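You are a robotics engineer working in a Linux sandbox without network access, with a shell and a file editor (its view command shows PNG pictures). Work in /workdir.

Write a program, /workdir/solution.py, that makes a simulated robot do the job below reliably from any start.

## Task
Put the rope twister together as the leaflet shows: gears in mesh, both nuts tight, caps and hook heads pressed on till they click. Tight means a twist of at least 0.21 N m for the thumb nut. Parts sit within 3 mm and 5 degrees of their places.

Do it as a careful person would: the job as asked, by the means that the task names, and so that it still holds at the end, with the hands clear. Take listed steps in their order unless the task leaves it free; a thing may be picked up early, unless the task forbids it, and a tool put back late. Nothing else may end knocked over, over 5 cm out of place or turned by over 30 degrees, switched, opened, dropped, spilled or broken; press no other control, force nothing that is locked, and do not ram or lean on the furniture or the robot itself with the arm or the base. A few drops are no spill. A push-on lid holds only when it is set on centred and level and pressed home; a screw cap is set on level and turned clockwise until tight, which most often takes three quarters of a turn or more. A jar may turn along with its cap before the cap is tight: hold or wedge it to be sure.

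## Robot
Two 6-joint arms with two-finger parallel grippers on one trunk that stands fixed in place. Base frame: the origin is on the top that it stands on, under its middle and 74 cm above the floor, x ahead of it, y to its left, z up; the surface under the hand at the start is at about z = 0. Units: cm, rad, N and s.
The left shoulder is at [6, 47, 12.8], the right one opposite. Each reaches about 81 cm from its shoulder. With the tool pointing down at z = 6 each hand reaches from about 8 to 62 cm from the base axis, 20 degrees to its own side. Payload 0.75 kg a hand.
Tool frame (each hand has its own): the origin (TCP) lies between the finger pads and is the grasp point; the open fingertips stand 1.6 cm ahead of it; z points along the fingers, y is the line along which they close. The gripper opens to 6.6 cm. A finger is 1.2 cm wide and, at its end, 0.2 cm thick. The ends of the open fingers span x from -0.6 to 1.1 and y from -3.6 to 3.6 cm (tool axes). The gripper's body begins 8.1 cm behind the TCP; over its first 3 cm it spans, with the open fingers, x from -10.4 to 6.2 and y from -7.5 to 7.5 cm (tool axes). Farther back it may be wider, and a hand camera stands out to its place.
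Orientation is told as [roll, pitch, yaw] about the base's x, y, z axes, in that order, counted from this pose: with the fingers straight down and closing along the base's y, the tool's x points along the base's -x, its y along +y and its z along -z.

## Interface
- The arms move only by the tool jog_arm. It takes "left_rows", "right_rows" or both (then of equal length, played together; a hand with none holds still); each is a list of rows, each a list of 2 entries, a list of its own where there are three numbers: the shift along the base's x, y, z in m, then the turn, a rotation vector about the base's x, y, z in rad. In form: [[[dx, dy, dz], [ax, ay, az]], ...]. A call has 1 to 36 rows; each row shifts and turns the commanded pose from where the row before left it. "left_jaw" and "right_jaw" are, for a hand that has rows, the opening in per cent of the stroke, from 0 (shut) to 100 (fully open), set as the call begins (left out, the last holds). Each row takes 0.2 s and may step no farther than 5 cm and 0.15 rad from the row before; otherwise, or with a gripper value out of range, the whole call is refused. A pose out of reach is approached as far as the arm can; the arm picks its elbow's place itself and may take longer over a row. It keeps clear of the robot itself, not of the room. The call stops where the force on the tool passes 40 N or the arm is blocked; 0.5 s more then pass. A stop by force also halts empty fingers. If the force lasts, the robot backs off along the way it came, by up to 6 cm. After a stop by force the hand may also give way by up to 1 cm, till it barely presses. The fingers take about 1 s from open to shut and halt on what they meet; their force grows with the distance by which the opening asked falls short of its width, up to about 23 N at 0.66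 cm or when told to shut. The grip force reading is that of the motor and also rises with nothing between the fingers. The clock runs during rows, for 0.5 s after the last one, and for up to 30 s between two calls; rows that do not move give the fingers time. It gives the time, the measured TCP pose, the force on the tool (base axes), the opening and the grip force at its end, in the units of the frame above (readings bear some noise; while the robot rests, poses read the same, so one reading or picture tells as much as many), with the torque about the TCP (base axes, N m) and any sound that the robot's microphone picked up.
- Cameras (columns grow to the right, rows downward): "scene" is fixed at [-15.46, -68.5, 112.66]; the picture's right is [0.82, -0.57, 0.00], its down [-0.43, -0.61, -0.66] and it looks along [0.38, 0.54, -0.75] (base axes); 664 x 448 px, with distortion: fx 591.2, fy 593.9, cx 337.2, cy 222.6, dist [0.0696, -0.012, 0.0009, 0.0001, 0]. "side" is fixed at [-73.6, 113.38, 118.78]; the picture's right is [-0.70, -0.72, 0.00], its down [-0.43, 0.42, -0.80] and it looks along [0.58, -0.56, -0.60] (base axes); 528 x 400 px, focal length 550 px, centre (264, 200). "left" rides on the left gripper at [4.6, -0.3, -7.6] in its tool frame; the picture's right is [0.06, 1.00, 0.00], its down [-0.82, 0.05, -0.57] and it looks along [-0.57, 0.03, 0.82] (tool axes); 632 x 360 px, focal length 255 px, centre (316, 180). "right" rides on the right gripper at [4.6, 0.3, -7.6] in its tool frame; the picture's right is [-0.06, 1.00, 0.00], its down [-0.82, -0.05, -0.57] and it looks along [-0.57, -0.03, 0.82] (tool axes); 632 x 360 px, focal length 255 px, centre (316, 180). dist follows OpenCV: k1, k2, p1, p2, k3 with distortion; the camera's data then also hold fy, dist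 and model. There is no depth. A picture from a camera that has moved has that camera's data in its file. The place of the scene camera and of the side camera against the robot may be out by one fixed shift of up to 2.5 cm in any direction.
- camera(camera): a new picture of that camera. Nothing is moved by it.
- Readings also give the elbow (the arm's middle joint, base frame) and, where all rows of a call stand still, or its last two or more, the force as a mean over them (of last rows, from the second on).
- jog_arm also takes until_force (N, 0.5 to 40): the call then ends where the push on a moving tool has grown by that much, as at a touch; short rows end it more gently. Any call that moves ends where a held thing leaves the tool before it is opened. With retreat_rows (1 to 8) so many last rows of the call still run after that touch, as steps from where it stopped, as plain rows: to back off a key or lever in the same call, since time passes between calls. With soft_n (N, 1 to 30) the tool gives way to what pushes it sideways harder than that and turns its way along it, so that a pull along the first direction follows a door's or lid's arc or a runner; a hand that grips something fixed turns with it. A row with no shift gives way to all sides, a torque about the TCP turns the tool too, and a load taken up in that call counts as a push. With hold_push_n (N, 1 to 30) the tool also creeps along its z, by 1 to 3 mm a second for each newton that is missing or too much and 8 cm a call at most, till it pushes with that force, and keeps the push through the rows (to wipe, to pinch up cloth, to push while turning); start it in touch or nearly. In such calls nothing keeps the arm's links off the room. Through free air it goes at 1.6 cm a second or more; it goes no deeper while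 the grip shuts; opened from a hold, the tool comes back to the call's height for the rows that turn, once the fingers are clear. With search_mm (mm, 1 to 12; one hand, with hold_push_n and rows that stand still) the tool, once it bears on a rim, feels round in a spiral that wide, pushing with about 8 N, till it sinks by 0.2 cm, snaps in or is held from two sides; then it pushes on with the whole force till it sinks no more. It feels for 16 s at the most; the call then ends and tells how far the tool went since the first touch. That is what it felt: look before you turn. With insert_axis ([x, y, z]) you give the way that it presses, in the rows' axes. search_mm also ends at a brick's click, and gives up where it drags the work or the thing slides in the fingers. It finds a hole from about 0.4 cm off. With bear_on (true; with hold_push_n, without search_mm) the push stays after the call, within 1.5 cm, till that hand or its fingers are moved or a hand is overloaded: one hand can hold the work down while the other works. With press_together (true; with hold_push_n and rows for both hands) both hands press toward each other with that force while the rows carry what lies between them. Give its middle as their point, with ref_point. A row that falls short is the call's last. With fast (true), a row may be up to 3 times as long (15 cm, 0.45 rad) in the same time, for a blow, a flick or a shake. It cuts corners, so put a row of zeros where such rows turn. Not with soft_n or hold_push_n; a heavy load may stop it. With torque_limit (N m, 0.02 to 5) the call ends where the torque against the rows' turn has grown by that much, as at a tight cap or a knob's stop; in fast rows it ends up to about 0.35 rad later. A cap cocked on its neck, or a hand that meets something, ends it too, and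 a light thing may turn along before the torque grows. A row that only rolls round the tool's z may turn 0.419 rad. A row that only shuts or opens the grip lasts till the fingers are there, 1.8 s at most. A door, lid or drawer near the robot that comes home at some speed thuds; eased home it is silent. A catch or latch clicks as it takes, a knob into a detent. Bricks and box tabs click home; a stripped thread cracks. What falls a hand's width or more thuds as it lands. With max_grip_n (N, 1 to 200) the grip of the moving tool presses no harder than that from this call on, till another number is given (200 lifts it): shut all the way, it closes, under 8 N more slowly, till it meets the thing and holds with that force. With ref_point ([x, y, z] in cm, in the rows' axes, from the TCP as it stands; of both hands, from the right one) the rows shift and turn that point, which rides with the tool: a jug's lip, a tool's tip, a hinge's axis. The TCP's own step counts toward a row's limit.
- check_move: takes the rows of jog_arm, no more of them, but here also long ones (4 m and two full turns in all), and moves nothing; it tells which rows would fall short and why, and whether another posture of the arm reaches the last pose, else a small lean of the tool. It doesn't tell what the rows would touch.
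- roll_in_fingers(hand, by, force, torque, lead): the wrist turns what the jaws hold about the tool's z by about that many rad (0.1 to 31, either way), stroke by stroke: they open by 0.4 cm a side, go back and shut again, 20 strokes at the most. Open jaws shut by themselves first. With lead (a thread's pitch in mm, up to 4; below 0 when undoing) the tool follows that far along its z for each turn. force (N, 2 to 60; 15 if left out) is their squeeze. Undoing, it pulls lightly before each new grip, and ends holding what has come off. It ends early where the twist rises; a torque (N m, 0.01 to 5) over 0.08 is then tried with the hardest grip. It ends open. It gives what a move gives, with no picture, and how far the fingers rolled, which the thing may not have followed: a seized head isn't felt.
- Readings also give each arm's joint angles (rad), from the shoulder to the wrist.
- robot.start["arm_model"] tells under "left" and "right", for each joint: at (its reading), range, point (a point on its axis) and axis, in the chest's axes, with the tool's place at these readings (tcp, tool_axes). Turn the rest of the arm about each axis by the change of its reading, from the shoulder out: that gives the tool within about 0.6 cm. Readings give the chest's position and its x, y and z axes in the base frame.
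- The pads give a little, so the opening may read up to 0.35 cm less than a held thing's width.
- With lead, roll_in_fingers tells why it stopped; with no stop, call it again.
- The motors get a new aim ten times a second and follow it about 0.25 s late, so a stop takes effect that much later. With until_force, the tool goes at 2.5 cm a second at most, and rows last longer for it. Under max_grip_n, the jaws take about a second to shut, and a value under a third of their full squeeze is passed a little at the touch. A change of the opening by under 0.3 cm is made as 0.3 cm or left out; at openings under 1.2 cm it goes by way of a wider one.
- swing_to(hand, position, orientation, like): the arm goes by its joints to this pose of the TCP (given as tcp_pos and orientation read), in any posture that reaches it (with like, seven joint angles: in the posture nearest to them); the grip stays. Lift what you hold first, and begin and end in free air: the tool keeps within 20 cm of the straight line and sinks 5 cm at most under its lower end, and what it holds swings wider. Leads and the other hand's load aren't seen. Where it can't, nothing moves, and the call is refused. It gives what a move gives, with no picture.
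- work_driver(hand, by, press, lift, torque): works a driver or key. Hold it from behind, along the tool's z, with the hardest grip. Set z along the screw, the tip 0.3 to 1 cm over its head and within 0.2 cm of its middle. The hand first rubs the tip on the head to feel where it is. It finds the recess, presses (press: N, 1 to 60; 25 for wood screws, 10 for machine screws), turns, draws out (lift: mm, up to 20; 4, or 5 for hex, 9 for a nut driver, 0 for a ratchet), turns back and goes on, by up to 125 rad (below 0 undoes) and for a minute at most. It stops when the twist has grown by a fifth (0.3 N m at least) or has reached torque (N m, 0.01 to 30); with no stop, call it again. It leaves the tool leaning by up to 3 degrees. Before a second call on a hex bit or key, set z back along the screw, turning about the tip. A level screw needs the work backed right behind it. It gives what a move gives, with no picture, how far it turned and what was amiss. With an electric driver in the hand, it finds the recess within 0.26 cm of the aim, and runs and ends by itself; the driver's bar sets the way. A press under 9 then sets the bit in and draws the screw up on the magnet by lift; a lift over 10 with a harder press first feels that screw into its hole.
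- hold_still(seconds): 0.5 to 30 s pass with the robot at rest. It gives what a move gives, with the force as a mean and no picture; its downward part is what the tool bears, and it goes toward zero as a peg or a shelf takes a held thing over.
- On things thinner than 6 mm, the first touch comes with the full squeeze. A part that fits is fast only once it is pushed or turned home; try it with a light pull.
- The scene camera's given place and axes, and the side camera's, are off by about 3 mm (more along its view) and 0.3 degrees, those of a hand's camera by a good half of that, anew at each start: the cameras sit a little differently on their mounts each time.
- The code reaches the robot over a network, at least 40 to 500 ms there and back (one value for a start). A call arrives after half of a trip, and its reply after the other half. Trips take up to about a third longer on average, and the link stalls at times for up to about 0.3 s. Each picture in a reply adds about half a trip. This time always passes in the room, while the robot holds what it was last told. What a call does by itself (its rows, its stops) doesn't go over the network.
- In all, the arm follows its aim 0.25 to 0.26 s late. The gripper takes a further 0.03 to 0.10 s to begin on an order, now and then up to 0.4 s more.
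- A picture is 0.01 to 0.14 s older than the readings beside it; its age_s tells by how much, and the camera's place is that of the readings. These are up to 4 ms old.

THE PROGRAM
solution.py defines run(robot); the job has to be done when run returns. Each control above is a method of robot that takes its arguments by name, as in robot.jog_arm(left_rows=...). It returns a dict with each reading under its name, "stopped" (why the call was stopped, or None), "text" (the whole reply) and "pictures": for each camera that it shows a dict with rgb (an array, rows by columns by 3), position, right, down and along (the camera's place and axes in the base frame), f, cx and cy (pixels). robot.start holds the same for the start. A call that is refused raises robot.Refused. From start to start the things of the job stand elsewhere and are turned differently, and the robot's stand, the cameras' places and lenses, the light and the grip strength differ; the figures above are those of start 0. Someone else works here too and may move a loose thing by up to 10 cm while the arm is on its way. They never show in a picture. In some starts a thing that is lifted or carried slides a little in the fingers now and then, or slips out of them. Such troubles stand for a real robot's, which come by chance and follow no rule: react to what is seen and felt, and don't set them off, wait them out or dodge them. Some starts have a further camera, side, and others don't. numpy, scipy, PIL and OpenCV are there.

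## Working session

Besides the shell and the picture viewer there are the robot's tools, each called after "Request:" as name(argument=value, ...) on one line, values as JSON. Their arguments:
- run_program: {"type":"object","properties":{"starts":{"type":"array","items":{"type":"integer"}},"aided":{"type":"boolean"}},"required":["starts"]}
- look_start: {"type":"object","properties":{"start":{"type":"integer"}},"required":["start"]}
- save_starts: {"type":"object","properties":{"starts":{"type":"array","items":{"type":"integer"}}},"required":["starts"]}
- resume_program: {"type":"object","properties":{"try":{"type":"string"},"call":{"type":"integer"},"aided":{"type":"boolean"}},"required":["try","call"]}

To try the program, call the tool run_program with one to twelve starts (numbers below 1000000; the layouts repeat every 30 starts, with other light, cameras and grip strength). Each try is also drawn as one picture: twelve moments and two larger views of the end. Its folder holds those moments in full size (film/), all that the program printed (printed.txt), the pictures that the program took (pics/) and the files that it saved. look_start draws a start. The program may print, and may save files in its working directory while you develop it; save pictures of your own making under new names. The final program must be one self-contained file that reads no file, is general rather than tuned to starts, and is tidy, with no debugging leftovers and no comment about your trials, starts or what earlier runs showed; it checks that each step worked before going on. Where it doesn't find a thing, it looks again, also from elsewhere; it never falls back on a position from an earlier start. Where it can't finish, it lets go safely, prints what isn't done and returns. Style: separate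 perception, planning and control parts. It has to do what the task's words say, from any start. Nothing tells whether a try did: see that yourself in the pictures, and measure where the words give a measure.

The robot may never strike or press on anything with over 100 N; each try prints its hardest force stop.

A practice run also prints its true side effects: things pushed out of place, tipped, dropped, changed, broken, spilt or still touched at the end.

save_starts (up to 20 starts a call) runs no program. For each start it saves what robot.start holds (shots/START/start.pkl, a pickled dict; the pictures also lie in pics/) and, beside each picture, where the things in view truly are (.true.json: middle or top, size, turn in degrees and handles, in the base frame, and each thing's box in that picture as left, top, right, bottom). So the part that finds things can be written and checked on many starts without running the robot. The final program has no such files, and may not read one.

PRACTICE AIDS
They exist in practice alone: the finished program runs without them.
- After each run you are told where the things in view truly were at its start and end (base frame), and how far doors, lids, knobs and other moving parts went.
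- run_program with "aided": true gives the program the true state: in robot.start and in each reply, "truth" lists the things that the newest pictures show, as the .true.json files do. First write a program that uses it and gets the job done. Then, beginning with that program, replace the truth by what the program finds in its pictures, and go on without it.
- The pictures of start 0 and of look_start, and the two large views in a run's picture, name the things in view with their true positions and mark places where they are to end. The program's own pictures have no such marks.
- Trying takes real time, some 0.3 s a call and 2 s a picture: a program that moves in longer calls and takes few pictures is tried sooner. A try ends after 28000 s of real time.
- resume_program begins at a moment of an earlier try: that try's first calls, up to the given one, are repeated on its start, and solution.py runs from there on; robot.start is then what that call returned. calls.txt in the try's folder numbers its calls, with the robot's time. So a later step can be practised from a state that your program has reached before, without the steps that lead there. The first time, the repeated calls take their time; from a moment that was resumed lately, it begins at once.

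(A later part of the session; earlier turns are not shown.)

```bash
cd /workdir && cat src/h_plan.py
```

```text
# ======================================================================================
# Planning
# ======================================================================================

GRIP_CENTRE = np.array([0.3, 0.0, 1.63])
HEADINGS = np.arange(24) * np.pi / 12
LEANS = (0.0, 0.2, -0.2, 0.35, -0.35, 0.5, -0.5, 0.62, -0.62, 0.75)
OPENING_MARGIN, NARROW_MARGIN, RELEASE_MARGIN = 1.6, 0.8, 0.7
CRUISING_HEIGHTS, DROOP = (7.5, 10.5, 14.0), 0.25
OPEN_AIR = {"left": (26, 24), "right": (26, -14)}

# A view is the camera's distance and the hand's lean, spin and sideways lean; on the table, a spot comes first.
BASE_VIEWS = {
    "left": [(25, 0.45, 2.2), (22, 0.1, 1.5, 0.2), (21, 0, 0.7, -0.25), (19, 0, 0.6), (25, -0.2, 0),
             (21, 0.3, -0.3, 0.3), (19, 0, -0.6), (22, 0, -1.3), (24, 0.4, -2, -0.2)],
    "right": [(32, 0.3, 0), (26, 0.5, 0.4, 0.2), (28, 0.8, 1.6), (22, 0.7, 0), (26, 0.6, -0.9, -0.2), (27, 0.9, -2.2)]}
CLOSE_VIEWS = [(23, 0.0, 0.0), (23, 0.25, 2.3), (23, 0.1, -1.4, -0.2), (23, 0.5, 0.7, 0.3), (23, 0.6, -2.3)]
VIEWS_ROUND_BASE = [((0, 2), 31, 0, 0), ((0, -8), 32, 0.4, -2.4)]
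TABLE_VIEWS = {
    "left": [((16, 10), 34, 0.4, -2.5), ((10, 29), 32, 0, -2.5), ((24, 44), 34, 0.1, -2.5), ((42, 40), 34, 0.35, -2.5),
             ((38, 42), 32, -0.2, 0), ((20, 22), 32, -0.2, 0), ((46, 16), 34, 0.3, 0)],
    "right": [((14, -8), 34, 0.4, -2.5), ((30, -12), 34, 0.4, -2.5), ((42, -6), 34, 0.7, -2.5),
              ((50, -17), 34, 0.6, -2.5), ((56, -14), 34, 0.3, 0), ((60, -3), 36, 0.5, 0), ((34, -12), 32, 0, 0)]}


@dataclass(frozen=True, eq=False)
class Seat:
    """A part's place on the base, with the heights of its foot over the base's top: when it is
    home, when it meets its pin, and when it has slid on as far as it goes without force."""
    kind: Kind
    place: np.ndarray
    home: float
    entry: float
    rest: float


CENTRE = np.zeros(2)
SEATS = (Seat(CENTRE_GEAR, CENTRE, 0.0, AXLE_HEIGHT, 0.0),
         *(Seat(SMALL_GEAR, pin, 0.0, PIN_HEIGHT, 0.0) for pin in SHORT_PINS),
         Seat(CRANK_GEAR, CRANK_AXLE, 0.0, AXLE_HEIGHT, 0.0),
         *(Seat(SPACER, stud, 0.0, STUD_HEIGHT, 0.0) for stud in STUDS),
         Seat(HORSESHOE, CENTRE, 1.3, SMALL_GEAR.top, 1.3),
         *(Seat(NUT, stud, 2.3, STUD_HEIGHT, 3.0) for stud in STUDS),
         *(Seat(CAP, axle, 3.5, AXLE_HEIGHT, 3.9) for axle in (CENTRE, CRANK_AXLE)),
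         *(Seat(HOOK, pin, 2.75, SMALL_GEAR.top, 3.3) for pin in SHORT_PINS))


def seat_pose(seat, bench, yaw=0.0):
    return upright(*apply(bench.base, [*seat.place, seat.home]), yaw)


def open_seats(bench):
    return [seat for seat in SEATS
            if not (bench.fitted and Thing(seat.kind, seat_pose(seat, bench)).is_among(bench.fitted))]


def hand_pose(position, heading, lean=0.0, spin=0.0, aside=0.0):
    """The fingers point down, lean out along the heading and aside of it, and are spun about their axis."""
    return pose(turn(UP * heading) @ turn([aside, -lean, 0]) @ turn(UP * spin) @ FINGERS_DOWN, position)


PARKS = {"left": hand_pose([28, 40, 22], -0.2), "right": hand_pose([30, -36, 22], 0.4)}
FINGER_VIEWS = {"left": hand_pose([24, 24, 22], -0.9), "right": hand_pose([24, -12, 22], 1.0)}
BASE_SEARCH = [(33, 15, 0), (34, 26, 0), (34, 4, 0), (22, 20, 0), (22, 6, 0)]


def viewpoint(arm, target, distance, lean, spin, aside=0.0):
    """The tool's pose from which the camera has the target in the free upper part of its picture."""
    mount = arm.calibration.mount()
    rotation = hand_pose(np.zeros(3), bearing(arm.chain.shoulder, target), lean, spin, aside)[:3, :3]
    return pose(rotation, target - rotation @ apply(mount, distance * unit(np.array([0, -0.2, 1]))))


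def hold_at(point, spin, lean=0.0, centre=GRIP_CENTRE):
    """The tool's pose, in a part's frame, that has its fingertips at a point of the part."""
    rotation = hand_pose(np.zeros(3), spin, lean)[:3, :3]
    return pose(rotation, point + UP * 0.5 * abs(np.sin(lean)) - rotation @ centre)


def hold_of(kind, spin, lean=0.0):
    """A nut is held on the axis of the wrist, so that the wrist can turn it."""
    return hold_at(kind.grip, spin, lean, GRIP_CENTRE * (kind is not NUT, 1, 1))


def spins_of(kind):
    """The headings of the hand, in a part's frame, at which the fingers can close on it."""
    if kind is CRANK_GEAR:
        return np.array([0, -0.25, 0.25, np.pi, np.pi - 0.25, np.pi + 0.25])
    if kind is NUT:
        return np.pi / 2 + np.arange(10) * np.pi / 5
    return np.array([-np.pi / 2, np.pi / 2]) if kind is HORSESHOE else HEADINGS


@lru_cache(maxsize=None)
def hand_points(opening):
    """Points on the outside of the fingers and the gripper's body, in the tool's frame."""
    sections = np.array([[1.63, 0.2, -0.2, 1.0], [0.8, 0.55, -0.45, 1.05], [0, 0.95, -0.7, 1.15], [-1, 1.4, -1.1, 1.35],
                         [-2, 1.85, -1.5, 1.55], [-3.5, 2.45, -2.0, 1.85], [-4.7, 4.2, -2.9, 2.9]])
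    finger = np.array([[x, y, z] for z, thickness, back, front in sections
                       for x in (back, (back + front) / 2, front) for y in (0.15 * thickness, thickness)])
    body = [[x, y, z] for z in (-8.1, -13) for x, reach in ((-10.4, 2.5), (-7, 2.5), (-3, 7.5), (0, 7.5), (3, 7.5))
            for y in (-reach, 0, reach)]
    return np.vstack([*on_fingers(finger, opening), body, [[6.2, y, -7.0] for y in (-1.5, 1.5)]])


class Room:
    """How far points are, sideways, from all that stands on the table and is about as high as they are."""

    HEADROOM = 0.2

    def __init__(self, bench, apart=None):
        heights = bench.ground.copy()
        things = [thing for thing in bench.loose + bench.fitted if thing is not apart]
        for shape, placed in [(BASE, bench.base)] + [(thing.kind.bulk, thing.pose) for thing in things]:
            for solid in shape.solids:
                corners = apply(placed, np.vstack([np.c_[solid.outline, np.full(len(solid.outline), z)]
                                                   for z in (solid.high, solid.low)]))
                cells = np.rint((corners[:, :2] - TableMap.CORNER) / TableMap.CELL * 16).astype(np.int32)[:, ::-1]
                outline = cells[:len(solid.outline)] if tilt_of(placed) < 0.2 else cv2.convexHull(cells.copy())
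                mask = cv2.fillPoly(np.zeros(heights.shape, np.uint8), [np.ascontiguousarray(outline)], 1, shift=4)
                heights = np.maximum(heights, mask * round(corners[:, 2].max(), 1))
        self.levels = np.unique(heights)
        taken = [(heights > level).astype(np.uint8) for level in self.levels]
        self.fields = np.array([np.clip(TableMap.CELL * signed_distance(mask), -9, 9) for mask in taken])

    def at(self, points):
        level = np.searchsorted(self.levels, points[..., 2] - self.HEADROOM, side="right") - 1
        return self.fields[(np.maximum(level, 0), *TableMap.cells(points[..., :2]))]

    def around(self, tool, opening):
        """The least room that the hand has at a pose; its body and its fingers also have to stay off the table."""
        points = apply(tool, hand_points(round(opening, 1)))
        return min(self.at(points).min(), points[-32:, 2].min() - 1.5, 10 * points[:, 2].min() + 1)


def body_gap(arm, tool):
    """How far the fingers' carriage stays from the ball round the arm's foot that the robot keeps clear."""
    carriage = [[x, y, -4.3] for x in (-2.5, 2.5) for y in np.linspace(-6.3, 6.3, 7)]
    return np.linalg.norm(apply(tool, carriage) - (*arm.calibration.footing(), 4.7), axis=1).min() - 12.1


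def strain(arm, tool, room, opening, roll=0.0):
    """How awkward a pose is for an arm that wants its wrist near a roll; infinite if it is impossible."""
    joints = arm.calibration.rough_solve(tool)
    stretch = arm.calibration.stretch(raised(tool, 6))
    space = -1 if joints is None or stretch > 0.985 else room.around(tool, opening)
    if stretch < 0.55:
        space = min(space, 2 * body_gap(arm, tool))
    if space < 0.1:
        return np.inf
    return 2.5 * max(1.3 - space, 0) ** 2 + 20 * max(stretch - 0.93, 0) + 0.06 * abs(joints[5] - roll)


def resting(kind, hold, released=False):
    """The pose in which a held part can be set down: as upright as the hand's lean allows, or else on its side.

    Released, it settles onto its foot or its side."""
    tilt = max(tilt_of(-hold) - (0.63 if hold[2, 0] > 0.3 else 0.76), 0)
    settled = np.pi / 2 * (tilt > kind.steadiness)
    tilt = settled if released else max(tilt, settled)
    return kind.shape.grounded(turn(tilt * unit(np.cross(UP, hold[:3, 2]))))


@lru_cache(maxsize=None)
def pinches(kind):
    """Holds, with their widths and costs, for a part in any posture: across its waist, or end to end."""
    waist = np.r_[kind.grip[:2], (kind.grip[2] + kind.end) / 2 - 0.15]
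    holds = [(upright(0, 0, 0, along) @ hand_pose(waist, spin, lean), depth, kind.width, abs(along) + 0.5 * abs(lean))
             for along, spin, lean, depth in product((0, 0.4, -0.4, 0.8, -0.8) if kind is HORSESHOE else (0,),
                                                     HEADINGS if kind is CRANK_GEAR else spins_of(kind),
                                                     np.arange(-21, 22) * np.pi / 24, (0.3, 0.7))]
    if kind in (SPACER, NUT, CAP):
        holds += [(hand_pose(UP * kind.end / 2, spin, aside=aside), depth, kind.end, 1.0)
                  for spin, aside, depth in product(HEADINGS, (-np.pi / 2, np.pi / 2), (0.3, -0.35))]
    found = []
    for middle, depth, width, cost in holds:
        hold = middle @ upright(*(UP * depth - GRIP_CENTRE))
        rest = resting(kind, hold)
        if tilt_of(rest) < 2 and apply(rest @ hold, hand_points(width))[:, 2].min() > 0.1:
            found.append((hold, width, cost + 2 * tilt_of(rest) + 0.7 - depth))
    return found


@dataclass(eq=False)
class Grasp:
    """A way to pick a part up. With a spot, the part is only brought there, to be picked up again."""
    thing: Thing
    arm: "Arm"
    hold: np.ndarray
    width: float
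    opening: float
    cost: float
    spot: np.ndarray = None

    @property
    def tool(self):
        return self.thing.pose @ self.hold

    @property
    def depth(self):
        """How far the fingers come down from a little above the part."""
        return self.thing.top + 1.0 - apply(self.tool, hand_points(self.opening))[:, 2].min()

    @property
    def grazes(self):
        """Whether the hand would meet the part on its way down."""
        points = apply(self.tool, hand_points(self.opening)) + np.arange(0, self.depth, 0.4)[:, None, None] * UP
        return self.thing.kind.bulk.contains(apply(inverse(self.thing.pose), points.reshape(-1, 3)), 0.1)


def holds_for(thing, leans):
    """The holds that suit a part as it lies, with their widths and costs."""
    kind = thing.kind
    if thing.stands:
        return [(hold_of(kind, spin, lean), kind.width,
                 abs(lean) + 0.3 * (lean < 0) + 2.0 * (kind is CRANK_GEAR and np.cos(spin) < 0))
                for lean in leans for spin in spins_of(kind)]
    return [(hold, width, cost + 0.5 * tilt) for hold, width, cost in pinches(kind)
            if (tilt := tilt_of(-thing.pose @ hold)) < 0.85]


def grasps(thing, arm, room, leans):
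    """The ways in which an arm can pick a part up, best first; the fingers open less only where they have to."""
    found = []
    for hold, width, cost in holds_for(thing, leans):
        for margin, risk in ((OPENING_MARGIN, 0.0), (NARROW_MARGIN, 2.5)):
            grasp = Grasp(thing, arm, hold, width, width + margin, cost + risk)
            grasp.cost += strain(arm, grasp.tool, room, grasp.opening)
            if np.isfinite(grasp.cost) and (thing.stands or not grasp.grazes):
                found.append(grasp)
                break
    return sorted(found, key=lambda grasp: grasp.cost)


def plan_spot(kind, arm, hold, start, fitter, bench, room):
    """The cost and the pose of a free place where an arm can set a part down for the fitting arm."""
    hand, settled = resting(kind, hold) @ hold, resting(kind, hold, released=True)
    xy = TableMap.XY[::4, ::4].reshape(-1, 2)
    space = room.at(np.c_[xy, np.zeros(len(xy))]) - kind.shape.radius - tilt_of(settled)
    away = np.linalg.norm(xy - fitter.chain.shoulder[:2], axis=1)
    own = np.linalg.norm(xy - arm.chain.shoulder[:2], axis=1) - arm.chain.hand_length * np.sin(tilt_of(-hand))
    costs = (0.3 * np.maximum(3.5 - space, 0) ** 2 + 0.015 * np.linalg.norm(xy - start, axis=1)
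             + 0.015 * np.linalg.norm(xy - bench.base[:2, 3], axis=1) + 0.1 * np.maximum(np.maximum(away, own) - 50, 0))
    costs[(space < 1.4) | (away > 54.5) | (own > 55) | (away < 22) | ~bench.bare[TableMap.cells(xy)]] = np.inf
    for i in np.argsort(costs)[:min(np.isfinite(costs).sum(), 40)]:
        places = [upright(*xy[i], 0, yaw) for yaw in bearing(arm.chain.shoulder, xy[i]) - heading_of(hand) + HEADINGS]
        strains = [strain(arm, place @ hand, room, kind.width + OPENING_MARGIN) for place in places]
        for j in np.argsort(strains)[:4]:
            onward = grasps(Thing(kind, places[j] @ settled), fitter, room, (0.0,)) if strains[j] < 1.5 else []
            if onward and onward[0].cost < 1.5 + tilt_of(settled):
                return costs[i] + strains[j] + onward[0].cost, places[j]
    return np.inf, None


def plan_grasp(seat, thing, fitter, helper, bench, shunned):
    """The best way to get a part to its seat, or None. Shunned are the hand's poses that did not work."""
    room, best = Room(bench, thing), None

    def fresh(options):
        return [option for option in options if not any(
            norm(difference(option.tool, tool) * (1, 1, 1, 4, 4, 2)) < 1 for tool in shunned)]
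    if thing.stands:
        best = next((option for option in fresh(grasps(thing, fitter, room, (0.0,)))
                     if plan_seating(seat, option.hold, fitter, bench, room) is not None), None)
    if best and best.cost < 1.2:
        return best
    tried = set()
    for option in sorted(fresh(grasps(thing, helper, room, LEANS) + grasps(thing, fitter, room, LEANS)),
                         key=lambda grasp: grasp.cost):
        manner = option.arm, *np.round(option.hold[2, :3], 2)
        if manner not in tried and (best is None or option.cost + 1 < best.cost):
            cost, spot = plan_spot(thing.kind, option.arm, option.hold, thing.xy, fitter, bench, room)
            if spot is not None and (best is None or option.cost + cost + 1 < best.cost):
                best = replace(option, cost=option.cost + cost + 1, spot=spot)
        tried.add(manner)
    return best


def plan_next(seat, fitter, helper, bench, shunned):
    """The next grasp on the way to filling a seat, or None: parts that have fallen come first, the highest first."""
    for thing in sorted((thing for thing in bench.loose if not thing.stands), key=lambda thing: -thing.middle[2]):
        if grasp := plan_grasp(seat, thing, fitter, helper, bench, shunned):
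            return grasp
    options = [plan_grasp(seat, thing, fitter, helper, bench, shunned)
               for thing in bench.loose if thing.kind is seat.kind and thing.stands]
    return min(filter(None, options), key=lambda option: option.cost, default=None)


def plan_escape(thing, arm, room):
    """The shift that gets a part out from under the rim of an arm's foot before it is lifted."""
    outline = apply(thing.pose, [(*xy, 0) for solid in thing.kind.shape.solids for xy in solid.outline])
    away = outline[:, :2] - arm.calibration.footing()
    nearest = away[np.argmin(np.linalg.norm(away, axis=1))]
    if norm(nearest) > FOOT_RIM:
        return np.zeros(3)
    shifts = [np.r_[polar((FOOT_RIM + 0.5 - norm(nearest)) / np.cos(aside), bearing((0, 0), nearest) + aside), 0]
              for aside in (0, 0.4, -0.4, 0.8, -0.8)]
    return max(shifts, key=lambda shift: min(room.at(outline + shift).min(), 0.5))


def seat_yaws(seat, bench):
    """The yaws at which a part may go onto its seat: in mesh, and with the crank out of the way."""
    kind, along = seat.kind, yaw_of(bench.base)
    if kind is HORSESHOE:
        return [along + np.pi]
    if not kind.teeth or kind is CENTRE_GEAR:
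        return HEADINGS
    centre_gear = bench.fitted_one(CENTRE_GEAR)
    towards = bearing(centre_gear.xy, apply(bench.base, [*seat.place, 0]))
    rolled = CENTRE_GEAR.teeth / kind.teeth * (yaw_of(centre_gear.pose) - towards)
    yaws = towards + np.pi - rolled + (np.arange(kind.teeth) + 0.5) * 2 * np.pi / kind.teeth
    return yaws[np.abs(wrap(yaws - along)) < 0.45] if kind is CRANK_GEAR else yaws


def plan_seating(seat, hold, arm, bench, room):
    """The pose on its seat for a part that is held in this way, or None."""
    targets = [seat_pose(seat, bench, yaw) for yaw in seat_yaws(seat, bench)]
    roll = 2.5 if seat.kind is NUT else 0.0
    opening = seat.kind.width + RELEASE_MARGIN
    strains = [strain(arm, raised(target, 0.3) @ hold, room, opening, roll) for target in targets]
    return targets[np.argmin(strains)] if np.isfinite(min(strains)) else None


def plan_hover(seat, height, arm, bench, room, opening, headings=HEADINGS, roll=0.0):
    """The easiest upright pose of the hand with its fingertips at a height over a part's foot when it is home."""
    tools = [seat_pose(seat, bench) @ hold_at(UP * height, heading) for heading in headings]
    return min(tools, key=lambda tool: strain(arm, tool, room, opening, roll))


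def pulled_in(arm, tool):
    """A pose, moved towards the arm's shoulder as far as is needed to reach it."""
    step = upright(*polar(0.5, bearing(tool[:3, 3], arm.chain.shoulder)))
    for _ in range(60):
        if arm.calibration.stretch(tool) < 0.985:
            break
        tool = step @ tool
    return tool


def plan_route(arm, goal, room):
    """The poses that lead to a goal over all that stands on the table, with what the hand holds."""
    points, shoulder = hand_points(round(arm.opening, 1)), arm.chain.shoulder
    if arm.load:
        radius = arm.load.kind.shape.radius
        rim = np.c_[polar(radius, HEADINGS), np.full(len(HEADINGS), -DROOP * radius)]
        points = np.vstack([points, apply(arm.load.pose, np.vstack([rim, UP * arm.load.kind.top]))])

    def lifted(tool, height):
        return pulled_in(arm, raised(tool, max(height - apply(tool, points)[:, 2].min(), 0)))

    def swung(tool):
        swing = bearing(shoulder, OPEN_AIR[arm.hand]) - bearing(shoulder, tool[:3, 3])
        return pose(turn(UP * swing) @ tool[:3, :3], (*OPEN_AIR[arm.hand], tool[2, 3]))

    def clearance(route):
        corners = [arm.calibration.solve(tool) for tool in route]
        if any(joints is None for joints in corners):
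            return -np.inf
        tools = [arm.calibration.tool(a + share * (b - a))
                 for a, b in zip(corners, corners[1:]) for share in np.linspace(0.05, 0.95, 14)]
        return min(room.at(apply(tool, points) - UP).min() for tool in tools)

    tried = []
    for detour in (False, True):
        for height in CRUISING_HEIGHTS:
            first, last = lifted(arm.tool, height), lifted(goal, height)
            route = [first] + [swung(first), swung(last)] * detour + [last]
            tried.append((clearance(route), route + [goal]))
            if tried[-1][0] > 1.5:
                return tried[-1][1]
    return max(tried, key=lambda trial: trial[0])[1]


def view_poses(arm, views, room):
    poses = [pulled_in(arm, viewpoint(arm, *view)) for view in views]
    return [tool for tool in poses if arm.calibration.solve(tool) is not None and room.around(tool, 6.6) > 1.5]


def close_poses(arm, point, room):
    """Poses from which an arm's camera sees a point from several sides."""
    return view_poses(arm, [(point, *view) for view in CLOSE_VIEWS], room)


def survey_poses(arm, bench, room, round_number):
    """The poses from which an arm's camera sees its share of the table; they differ from round to round."""
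    shift = polar(3.5 * (round_number > 0), 2.4 * round_number)
    views = TABLE_VIEWS[arm.hand]
    if arm.hand == "left":
        views = [(bench.base[:2, 3] + offset, *view) for offset, *view in VIEWS_ROUND_BASE] + views
    return view_poses(arm, [(np.r_[xy + shift, 0], *view) for xy, *view in views], room)
```

```bash
cd /workdir && cat src/m_arm.py
```

```text
# ======================================================================================
# Control: one arm
# ======================================================================================

class Trouble(Exception):
    """A step did not work out."""


class Arm:
    """Moves one arm to true poses and takes its pictures.

    Friction leaves each joint short of its command by up to its slack. Fine moves therefore end
    with a run-in that turns every joint the same way each time, so that what remains repeats."""

    SLACK, SLACK_PER_LOAD = np.array([0.004, 0.012, 0.009, 0.010, -0.007, 0.006]), 0.001
    LEAST_TURN = np.array([0.005, 0.035, 0.015, 0.014, 0.015, 0.012])
    RUN_IN = np.array([0.0, 0.2, 0.5, 0.9, 1.3, 1.7, 2.1])
    LIFTING = np.array([False, True, True, False, True, False])
    STROKE = 6.6

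    def __init__(self, robot, hand):
        self.robot, self.hand = robot, hand
        self.chain = Chain(robot.start, hand)
        self.calibration = Calibration(self.chain, hand)
        self.load, self.clicked = None, False
        self.note(robot.start)
        self.command = self.joints

    def note(self, reply):
        self.reply = reply
        self.joints = self.chain.read(reply, self.hand)
        self.opening = reply[self.hand + "_opening"]
        self.clicked |= bool(re.search("heard:.*(snap|click)", reply["text"]))
        return reply

    @property
    def tool(self):
        return self.calibration.tool(self.joints)

    def solve(self, goal):
        joints = self.calibration.solve(goal)
        if joints is None:
            raise Trouble(f"the {self.hand} arm cannot reach {np.round(goal[:3, 3])}")
        return joints

    def look(self):
        picture = Picture(self.robot.camera(camera=self.hand)["pictures"][self.hand], self.opening)
        picture.joints = self.joints
        self.calibration.locate(picture)
        return picture

    def play(self, path, opening=None, **options):
        """Commands the path's joints, one row each. Returns why the arm was stopped, or None."""
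        if opening is not None:
            options[self.hand + "_jaw"] = float(np.clip(100 * opening / self.STROKE, 0, 100))
        for first in range(0, len(path), 36):
            tools = [self.chain.tool(joints) for joints in [self.command, *path[first:first + 36]]]
            steps = [difference(after, before) for before, after in zip(tools, tools[1:])]
            options[self.hand + "_rows"] = [[(step[:3] / 100).tolist(), step[3:].tolist()] for step in steps]
            try:
                stopped = self.note(self.robot.jog_arm(**options))["stopped"]
            except self.robot.Refused as refusal:
                raise Trouble(f"a move of the {self.hand} arm was refused") from refusal
            short = stopped or "out of reach" in self.reply["text"]
            self.command = self.joints if short else path[first:first + 36][-1]
            if stopped:
                return stopped
        return None

    def paced(self, waypoints, pace):
        """Rows through the waypoints, no longer than the pace, that start and end gently."""
        corners = np.array([self.command, *waypoints])
        share = np.linspace(0, 1, 9)[1:, None]
        fine = np.vstack([corners[:1]] + [a + share * (b - a) for a, b in zip(corners, corners[1:])])
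        tools = [self.chain.tool(joints) for joints in fine]
        steps = np.array([difference(after, before) for before, after in zip(tools, tools[1:])])
        lengths = np.maximum(np.linalg.norm(steps[:, :3], axis=1), 32 * np.linalg.norm(steps[:, 3:], axis=1))
        run = np.r_[0, np.cumsum(lengths + 1e-9)]
        count = int(run[-1] / pace) + 2
        rate = np.r_[0.5, np.ones(count - 1), 0.5]
        at = np.cumsum(rate) / rate.sum() * run[-1]
        return list(np.stack([np.interp(at, run, column) for column in fine.T], axis=1))

    def travel(self, goals, pace=4.0, opening=None):
        """Goes through the poses, to within a centimetre or so."""
        waypoints = [self.solve(goal) for goal in goals]
        if self.play(self.paced(waypoints, pace), opening):
            raise Trouble(f"the {self.hand} arm was stopped on its way")
        self.command = self.near_joints(3.0)

    def near_joints(self, share):
        """The command, but no farther from the joints than a share of their slack."""
        reach = share * np.abs(self.slack(self.joints))
        return np.clip(self.command, self.joints - reach, self.joints + reach)

    def slack(self, joints):
        """How far each joint's command leads it in a run-in: as when the tool sinks, and so that swerves cancel."""
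        motion, slack = self.chain.motion(joints), self.SLACK.copy()
        slack[1] += self.SLACK_PER_LOAD * self.chain.loads(joints)[0][1]
        slack[3] *= -1 if motion[:3, 0] @ motion[:3, 3] > 0 else 1
        return slack

    def line(self, start, offsets, joints):
        """The joints for the tool's pose moved by each offset in turn; they stay where it is out of reach."""
        path = [joints]
        for offset in offsets:
            found = self.chain.solve(upright(*offset) @ start, path[-1], self.calibration.tool)
            path.append(path[-1] if found is None else found)
        return np.array(path[1:])

    def run_in(self, goal):
        joints = self.solve(goal)
        slack, path = self.slack(joints), self.line(goal, self.RUN_IN[:, None] * UP, joints)
        swerve = np.sign(slack) * np.maximum(self.LEAST_TURN - np.sign(slack) * (path[0] - path[-1]), 0)
        path -= swerve * np.clip(2 * self.RUN_IN / self.RUN_IN[-1] - 0.6, 0, 1)[:, None]
        if self.play(self.paced([path[-1] - slack], 2.0) + list(path[::-1] + slack)):
            raise Trouble(f"the {self.hand} arm was stopped near its goal")
        self.command = self.joints + slack

    def miss(self, goal):
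        error = difference(goal, self.tool)
        return max(norm(error[:2]), abs(error[2]) / 2, 6 * norm(error[3:]))

    def settle(self, goal, tolerance):
        for _ in range(4):
            self.run_in(goal)
            if self.miss(goal) < tolerance:
                return

    def sink(self, depth, pace=0.35, **options):
        """Goes on straight down after a run-in. Returns why the arm was stopped, or None."""
        slack = self.slack(self.joints)
        steps = np.linspace(0, depth, int(depth / pace) + 2)[1:]
        joints = self.command - slack
        return self.play(self.line(self.calibration.tool(joints), -steps[:, None] * UP, joints) + slack, **options)

    def descend(self, goal):
        """Sinks to a goal's height, with one more step if friction kept the hand short of it."""
        stopped = self.sink(self.tool[2, 3] - goal[2, 3], 0.6)
        short = self.tool[2, 3] - goal[2, 3]
        return self.sink(short) if not stopped and 0.15 < short < 1.0 else stopped

    def rise(self, height, pace=1.2):
        """Goes straight up from where the tool is, first taking up the slack of the joints that reverse."""
        slack = -self.slack(self.joints) * self.LIFTING
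        steps = np.linspace(0, height, int(height / pace) + 2)
        if self.play(self.line(self.tool, steps[:, None] * UP, self.joints) + slack):
            raise Trouble(f"the {self.hand} arm was stopped as it rose")

    def glide(self, shift):
        """Goes slowly sideways from where the tool is."""
        path = self.line(self.tool, np.linspace(0, 1, int(norm(shift) / 0.3) + 2)[:, None] * shift, self.joints)
        if self.play(path + np.sign(path[-1] - path[0]) * np.abs(self.slack(self.joints))):
            raise Trouble(f"the {self.hand} arm was stopped as it moved aside")

    def grip(self, opening):
        self.play([self.command], opening)

    def relax(self):
        """Stops pushing on whatever the hand bears against."""
        self.play(self.paced([self.near_joints(1.0)], 4.0))

    def roll(self, angle, pace, **options):
        """Turns the last joint alone to an angle. Returns why the arm was stopped, or None."""
        angles = np.linspace(self.command[5], angle, int(abs(angle - self.command[5]) / pace) + 2)[1:]
        return self.play([np.r_[self.command[:5], a] for a in angles], **options)

    @property
    def twist(self):
        """The torque with which the hand turns something clockwise."""
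        return -np.dot(self.reply[self.hand + "_moment"], self.tool[:3, 2])

    @property
    def push(self):
        return -np.dot(self.reply[self.hand + "_force"], self.tool[:3, 2])

    @property
    def held(self):
        """The pose of the part in the fingers."""
        return self.tool @ self.load.pose

    def holds(self, width):
        return -0.4 < self.opening - width < 0.2
```

```bash
cd /workdir && cat src/p_control.py
```

```text
# ======================================================================================
# Control: handling things
# ======================================================================================

class Handler:
    """Finds the parts, picks them up and sets them down, with one arm at work at a time."""

    SPOTS, PICKS = 5, 8

    def __init__(self, robot):
        self.fitter, self.helper = Arm(robot, "left"), Arm(robot, "right")
        self.bench = Bench()
        self.working, self.surveys, self.outdated = None, 0, True

    def look(self, arm):
        picture = arm.look()
        held = [(arm.load.kind.bulk, inverse(arm.load.mount) @ arm.load.pose)] if arm.load else []
        self.bench.sight_base(arm.calibration, picture, held)
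        return picture

    def move(self, arm, goal, opening=None):
        if self.working not in (None, arm):
            self.park(self.working)
        self.working = arm
        arm.travel(plan_route(arm, pulled_in(arm, goal), Room(self.bench)), opening=opening)

    def park(self, arm):
        self.move(arm, PARKS[arm.hand])
        self.working = None

    def find_mount(self, arm):
        for turned in (0.0, -0.8, 0.8):
            arm.travel([FINGER_VIEWS[arm.hand] @ upright(0, 0, 0, turned)])
            pictures = []
            for opening in (1.2, 3.0, arm.STROKE):
                arm.grip(opening)
                pictures.append(arm.look())
            if arm.calibration.learn_mount(pictures):
                return
        raise Trouble(f"the {arm.hand} camera does not show its fingers")

    def find_base(self, arm):
        for spot in BASE_SEARCH:
            arm.travel([viewpoint(arm, np.array(spot), 32, 0.6, 2.5)])
            if self.bench.find_base(arm.calibration, arm.look()):
                return
        raise Trouble("the base is not to be seen")

    def calibrate(self, arm):
        """Learns an arm's errors from pictures of the base, and returns these."""
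        self.find_mount(arm)
        if self.bench.base is None:
            self.find_base(arm)
        pictures = []
        for view in BASE_VIEWS[arm.hand]:
            tool = viewpoint(arm, apply(self.bench.base, [2, 0, 0]), *view)
            if arm.calibration.solve(tool) is not None:
                arm.travel([tool])
                pictures.append(self.look(arm))
        if arm.calibration.count < 3:
            raise Trouble(f"the {arm.hand} camera cannot make out the base")
        if arm is self.fitter:
            self.bench.base = arm.calibration.anchor() @ self.bench.base
        arm.travel([pulled_in(arm, raised(arm.tool, 6)), PARKS[arm.hand]])
        return [(arm, picture) for picture in pictures]

    def prepare(self):
        self.helper.travel([PARKS[self.helper.hand]])
        self.survey(self.calibrate(self.fitter) + self.calibrate(self.helper))

    def survey(self, taken=()):
        """Looks the whole table over for the parts that are still to be fitted."""
        bench, taken = self.bench, list(taken)
        for arm in (self.helper, self.fitter):
            for tool in survey_poses(arm, bench, Room(bench), self.surveys):
                self.move(arm, tool, arm.STROKE)
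                taken.append((arm, self.look(arm)))
        for arm, picture in taken:
            arm.calibration.locate(picture)
        bench.take_stock([picture for _, picture in taken],
                         [arm.calibration.footing() for arm in (self.fitter, self.helper)])
        self.surveys, self.outdated = self.surveys + 1, False

    def look_round(self, point):
        """Close pictures of a point from several sides, by the arm that can take more of them."""
        room, pictures = Room(self.bench), []
        arm = max(self.fitter, self.helper, key=lambda arm: len(close_poses(arm, point, room)))
        for tool in close_poses(arm, point, room):
            self.move(arm, tool, arm.STROKE)
            pictures.append(self.look(arm))
        return pictures

    def look_round_base(self):
        return self.look_round(apply(self.bench.base, [2, 0, 1.5]))

    def examine(self, xy):
        """The missing part that lies at a spot of the table, in whatever posture, or None."""
        pictures = self.look_round(np.r_[xy, 1.0])
        return StraySearch(pictures, self.bench).on_table(xy) if pictures else None

    def search(self):
        """Surveys the table anew, and looks closely at what has changed on it and at the base."""
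        bench, former = self.bench, [thing for thing in self.bench.loose if thing.stands]
        self.survey()
        for newcomer in [thing for thing in bench.loose if not thing.is_among(former)]:
            bench.loose.remove(newcomer)
            bench.loose.append(self.examine(newcomer.xy) or newcomer)
        for xy in bench.strange_spots()[:self.SPOTS]:
            if bench.missing() and not bench.accounts_for(xy) and (stray := self.examine(xy)):
                bench.loose.append(stray)
        bench.map_ground()
        pictures = self.look_round_base()
        while bench.missing() and (stray := StraySearch(pictures, bench).on_base()):
            bench.loose.append(stray)
        if all(thing.stands for thing in bench.loose):
            for gear in knocked_gears(pictures, bench):
                bench.fitted.remove(gear)
                self.outdated = True

    def lose(self, thing=None):
        if thing in self.bench.loose:
            self.bench.loose.remove(thing)
        self.outdated = True
        return Trouble("a part is not where it should be")

    def watch_load(self, arm):
        """Takes a picture, and makes sure of the part in the fingers and of how it sits."""
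        picture = self.look(arm)
        if not arm.holds(arm.load.width) or not arm.load.follow(picture):
            raise self.lose()
        if arm.load.precarious:
            raise Trouble(f"the {arm.load.kind.name} has slid in the fingers")
        return picture

    def pick(self, grasp):
        """Picks a part up. Returns False, with nothing touched, if it has moved so that the grasp is in doubt."""
        thing, arm, kind = grasp.thing, grasp.arm, grasp.thing.kind
        planned, clear = thing.pose, grasp.depth
        self.move(arm, raised(grasp.tool, clear + 4), grasp.opening)
        if not find_again(thing, self.look(arm), 3.0 if thing.stands else 0.9, self.bench.blockers):
            raise self.lose(thing)
        if norm(difference(thing.pose, planned) * (1, 1, 0, 0, 0, 4)) > 1.2:
            return False
        arm.run_in(raised(grasp.tool, clear))
        above = self.look(arm)
        if not find_again(thing, above, 0.8, self.bench.blockers):
            raise self.lose(thing)
        if arm.miss(raised(grasp.tool, clear)) > 0.15:
            arm.settle(raised(grasp.tool, clear), 0.15)
        stopped = arm.descend(grasp.tool)
        fit, thing.pose = fit_pose(kind, [above, self.look(arm)], thing.pose, (0.3, 0.3, 0.1, 0.003, 0.003, 0.1),
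                                   (4, 3, 2, 1.5, 1.5), self.bench.blockers)
        if fit.support < 0.35:
            raise self.lose(thing)
        if stopped or norm(difference(grasp.tool, arm.tool)[:3] * (1, 1, 1.5)) > 0.6:
            raise Trouble(f"the fingers did not get round the {kind.name}")
        arm.grip(0)
        if not arm.holds(grasp.width):
            raise Trouble(f"the fingers did not close on the {kind.name}")
        picture = self.look(arm)
        held = inverse(arm.tool) @ pinched(thing, arm.tool, picture)
        arm.load = Load(kind, grasp.width, held, picture, arm.calibration.mount())
        self.bench.loose.remove(thing)
        escape = plan_escape(thing, arm, Room(self.bench))
        if escape.any():
            arm.glide(escape)
        arm.rise(4)
        self.watch_load(arm)
        return True

    def let_go(self, arm, height=5.0):
        arm.relax()
        arm.grip(arm.opening + RELEASE_MARGIN + 0.15)
        arm.load = None
        arm.rise(height)

    def set_down(self, arm, spot):
        """Sets the held part on a spot, as upright as the hand can. In any doubt it is left to the next search."""
        kind = arm.load.kind

        def rest():
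            return spot @ resting(kind, inverse(arm.load.pose))
        self.move(arm, raised(rest(), 4) @ inverse(arm.load.pose))
        with suppress(Trouble):
            self.watch_load(arm)
        arm.run_in(raised(rest(), 1.2) @ inverse(arm.load.pose))
        if arm.sink((arm.held - rest())[2, 3] + 0.25) or (arm.held - rest())[2, 3] > 0.7:
            self.bench.bare &= np.linalg.norm(TableMap.XY - spot[:2, 3], axis=-1) > 6
            self.outdated = True
            raise Trouble("something lies on the spot")
        self.outdated |= not Thing(kind, rest()).stands
        if not self.outdated:
            self.bench.loose.append(Thing(kind, upright(*arm.held[:2, 3], 0, yaw_of(arm.held))))
        self.let_go(arm)

    def fetch(self, seat, shunned):
        """Gets a part for a seat into the fitting hand, by way of a free spot if it lies awkwardly."""
        for _ in range(self.PICKS):
            if self.outdated or not any(thing.kind is seat.kind for thing in self.bench.loose):
                self.search()
            if open_seats(self.bench)[0] is not seat:
                raise Trouble("a gear has come off its pin")
            grasp = plan_next(seat, self.fitter, self.helper, self.bench, shunned)
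            if grasp is None:
                self.outdated = True
                raise Trouble(f"no {seat.kind.name} is to be seen within reach")
            fallen = not grasp.thing.stands
            try:
                picked = self.pick(grasp)
            except Trouble:
                shunned += [grasp.tool] * (fallen or not self.outdated)
                raise
            finally:
                self.outdated |= fallen
            if picked and grasp.spot is None:
                return
            if picked:
                self.set_down(grasp.arm, grasp.spot)
        raise Trouble(f"the {seat.kind.name} could not be brought to the fitting hand")

    def free_hand(self):
        """Leaves the working hand open and in the air, and what it held on the table."""
        arm = self.working
        if arm is None:
            return
        arm.relax()
        self.outdated |= arm.load is not None
        if arm.load and arm.holds(arm.load.width):
            with suppress(Trouble):
                arm.rise(5)
                kind, hold = arm.load.kind, inverse(arm.load.pose)
                spot = plan_spot(kind, arm, hold, arm.tool[:2, 3], self.fitter, self.bench, Room(self.bench))[1]
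                if spot is not None:
                    return self.set_down(arm, spot)
        self.let_go(arm)


# ======================================================================================
# Control: the assembly
# ======================================================================================

class Assembler(Handler):
    """Puts the parts on their seats and fastens them."""

    STEPS, NUT_STEPS, REPAIRS = 10, 28, 8
    FEELERS = ((0, 0), (0, 0), (0.12, 0), (-0.12, 0), (0, 0.12), (0, -0.12))
    ROLL, NUT_OPENING, TIGHT, FIRM = 2.8, 4.5, 0.27, 0.33
    FIRM_PUSH, HARDEST_PUSH = 18.0, 27.0

    def height(self):
        """The height of the held part's foot over the base's top."""
        return self.fitter.held[2, 3] - BASE_TOP

    def aim(self, seat, former=None):
        """The pose on its seat for the part as it is held now, turned like a former aim if there is one."""
        if former is not None and seat.kind.teeth and seat.kind is not CENTRE_GEAR:
            yaws = seat_yaws(seat, self.bench)
            return seat_pose(seat, self.bench, yaws[np.argmin(np.abs(wrap(yaws - yaw_of(former))))])
        target = former
        if target is None:
            target = plan_seating(seat, inverse(self.fitter.load.pose), self.fitter, self.bench, Room(self.bench))
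        if target is None:
            raise Trouble(f"the {seat.kind.name} sits too badly in the fingers")
        return target

    def line_up(self, seat, target, feeler):
        """Brings the held part right over its pin, by sight. Returns the aim."""
        arm = self.fitter
        for tries, gap in enumerate((1.5, 0.5, 0.5, 0.5, 0.5, 0.5)):
            over = upright(*feeler, seat.entry - seat.home + gap)
            arm.run_in(over @ target @ inverse(arm.load.pose))
            picture = self.watch_load(arm)
            if seat.kind in (SMALL_GEAR, CRANK_GEAR):
                follow_turn(self.bench.fitted_one(CENTRE_GEAR), picture, arm.load, self.bench)
            target = self.aim(seat, target)
            error = difference(over @ target, arm.held)
            if tries and max(norm(error[:2]), 4 * norm(error[3:])) < 0.06 + 0.015 * tries:
                break
        return target

    def lower(self, seat):
        """Slides the held part down its pin in stages. Returns whether it went all the way."""
        stages = [level for level in (seat.entry - 0.8, 0.5 * bool(seat.kind.teeth)) if level > seat.rest + 0.4]
        for level, slack in [(level, 0.4) for level in stages] + [(seat.rest - 0.3, 0.55)]:
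            if self.fitter.sink(self.height() - level) or self.height() > level + slack:
                return False
        return True

    def put_on(self, seat, shunned):
        """Puts a part on its pin and lets go. Returns whether it needs no further fastening."""
        arm = self.fitter
        self.fetch(seat, shunned)
        arm.clicked, target = False, self.aim(seat)
        self.move(arm, raised(target, seat.entry - seat.home + 3.6) @ inverse(arm.load.pose))
        self.watch_load(arm)
        for feeler in self.FEELERS:
            target = self.line_up(seat, target, feeler)
            if self.lower(seat):
                break
            arm.relax()
            arm.rise(max(seat.entry + 1.5 - self.height(), 0.5))
        else:
            raise Trouble(f"the {seat.kind.name} does not go onto its pin")
        fast = seat.rest == seat.home or seat.kind is CAP and self.press()
        if seat.kind is NUT:
            arm.roll(-self.ROLL, 0.25, torque_limit=0.12)
        self.let_go(arm)
        return fast

    def press(self):
        """Pushes down harder and harder, and firmly even after a click. Returns whether the part has clicked."""
        arm = self.fitter
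        for _ in range(12):
            if arm.sink(0.5) or arm.push > (self.FIRM_PUSH if arm.clicked else self.HARDEST_PUSH):
                break
        return arm.clicked

    def press_on(self, seat, head, picture):
        """Presses a cap or a hook head home with the fingertips, which take a head's loop between them."""
        arm, top = self.fitter, head[2, 3] - BASE_TOP - seat.home + seat.kind.shape.height
        headings = loop_yaw(picture, head) + np.array([0, np.pi]) if seat.kind is HOOK else HEADINGS
        over = plan_hover(seat, top + 2.7, arm, self.bench, Room(self.bench), 1.5, headings)
        self.move(arm, raised(over, 2), 1.5)
        arm.settle(over, 0.1)
        arm.sink(2.3)
        arm.grip(0)
        clicked = arm.opening < 0.6 and self.press()
        arm.relax()
        arm.grip(1.5)
        arm.rise(4)
        return clicked

    def tighten(self):
        """Turns on in small steps, over a lobe if the fingers slip. Returns whether the nut bore a tight twist."""
        arm, borne = self.fitter, 0.0
        last = max(arm.command[5] - 0.85, -self.ROLL - 0.1)
        while borne < self.FIRM and arm.command[5] > last:
            before = arm.twist
            if arm.roll(arm.command[5] - 0.04, 0.02):
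                break
            borne = max(borne, (before + arm.twist) / 2)
        return borne >= self.TIGHT

    def screw_on(self, nut, stroke):
        """Turns a nut down its stud by one stroke of the wrist. Returns whether it is tight."""
        arm = self.fitter
        arm.roll(self.ROLL - 0.2 * (stroke % 3), 0.4, opening=self.NUT_OPENING)
        goal = hand_pose(nut[:3, 3] + UP * (NUT.grip[2] + 0.15 + GRIP_CENTRE[2]), heading_of(arm.tool))
        arm.settle(raised(goal, 2), 0.15)
        if not arm.descend(goal):
            arm.grip(0)
        if not arm.holds(NUT.width):
            raise Trouble("the fingers did not close on the thumb nut")
        tight = bool(arm.roll(-self.ROLL, 0.2, torque_limit=0.12)) and self.tighten()
        arm.relax()
        arm.grip(self.NUT_OPENING)
        arm.rise(5)
        return tight

    def inspect(self, seat):
        """The pose of the part on a seat's pin, or None if three views show none, and the last picture."""
        arm, lowest = self.fitter, seat_pose(seat, self.bench)
        for view in range(3):
            if view or self.working is not arm or not sees_from_above(arm, seat.kind, lowest):
                headings = HEADINGS[np.abs(wrap(HEADINGS - heading_of(arm.tool) - 2)) < 0.7] if view else HEADINGS
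                over = plan_hover(seat, seat.kind.top + 3, arm, self.bench, Room(self.bench), arm.STROKE, headings)
                self.move(arm, over, arm.STROKE)
            picture = self.look(arm)
            seen = find_on_pin(seat.kind, picture, lowest, seat.entry - seat.home, self.bench.blockers)
            if seen is not None:
                break
        return seen, picture

    def fell_on(self, seat):
        """Whether a part that went missing has landed on its pin, as seen from high above."""
        return seat.kind in self.bench.missing() and shows_on_pin(
            seat.kind, self.look_round_base(), seat_pose(seat, self.bench), seat.entry - seat.home, self.bench.blockers)

    def fill(self, seat):
        """Works on a seat until a picture shows its part home. A nut has to prove tight twice."""
        kind, seen, picture, shunned, troubles, proofs = seat.kind, None, None, [], [], 0
        for step in range(self.NUT_STEPS if kind is NUT else self.STEPS):
            if len(troubles) >= self.STEPS:
                break
            try:
                if seen is None:
                    fast = self.put_on(seat, shunned)
                else:
                    fast = self.screw_on(seen, step) if kind is NUT else self.press_on(seat, seen, picture)
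            except Trouble as trouble:
                fast = seat.rest == seat.home
                troubles.append(trouble)
                self.free_hand()
                if open_seats(self.bench)[0] is not seat:
                    return
                if seen is None and not self.fell_on(seat):
                    continue
            proofs = proofs + 1 if fast else 0
            seen, picture = self.inspect(seat)
            if seen is None:
                self.outdated = True
            elif proofs > (kind is NUT) and seen[2, 3] - BASE_TOP < seat.home + 0.33:
                return self.bench.fitted.append(Thing(kind, seat_pose(seat, self.bench, yaw_of(seen))))
            elif seat.rest == seat.home or seen[2, 3] - BASE_TOP > seat.rest + 0.6:
                self.bench.loose.append(Thing(kind, seen))
                seen = None
        raise Trouble(f"the {kind.name} would not go home" + (f" ({troubles[-1]})" if troubles else ""))

    def assemble(self):
        self.prepare()
        for _ in range(len(SEATS) + self.REPAIRS):
            if seats := open_seats(self.bench):
                self.fill(seats[0])
        if open_seats(self.bench):
            raise Trouble("the gears do not stay on their pins")

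    def withdraw(self):
        """Puts down whatever is held and takes the working hand away."""
        for _ in range(3):
            with suppress(Trouble):
                if self.working is not None:
                    self.free_hand()
                    self.park(self.working)


def run(robot):
    assembler = Assembler(robot)
    try:
        assembler.assemble()
    except Trouble as trouble:
        undone = [seat.kind.name for seat in open_seats(assembler.bench)]
        print(f"Stopped: {trouble}. Not fitted: {', '.join(undone)}.")
    finally:
        assembler.withdraw()
```

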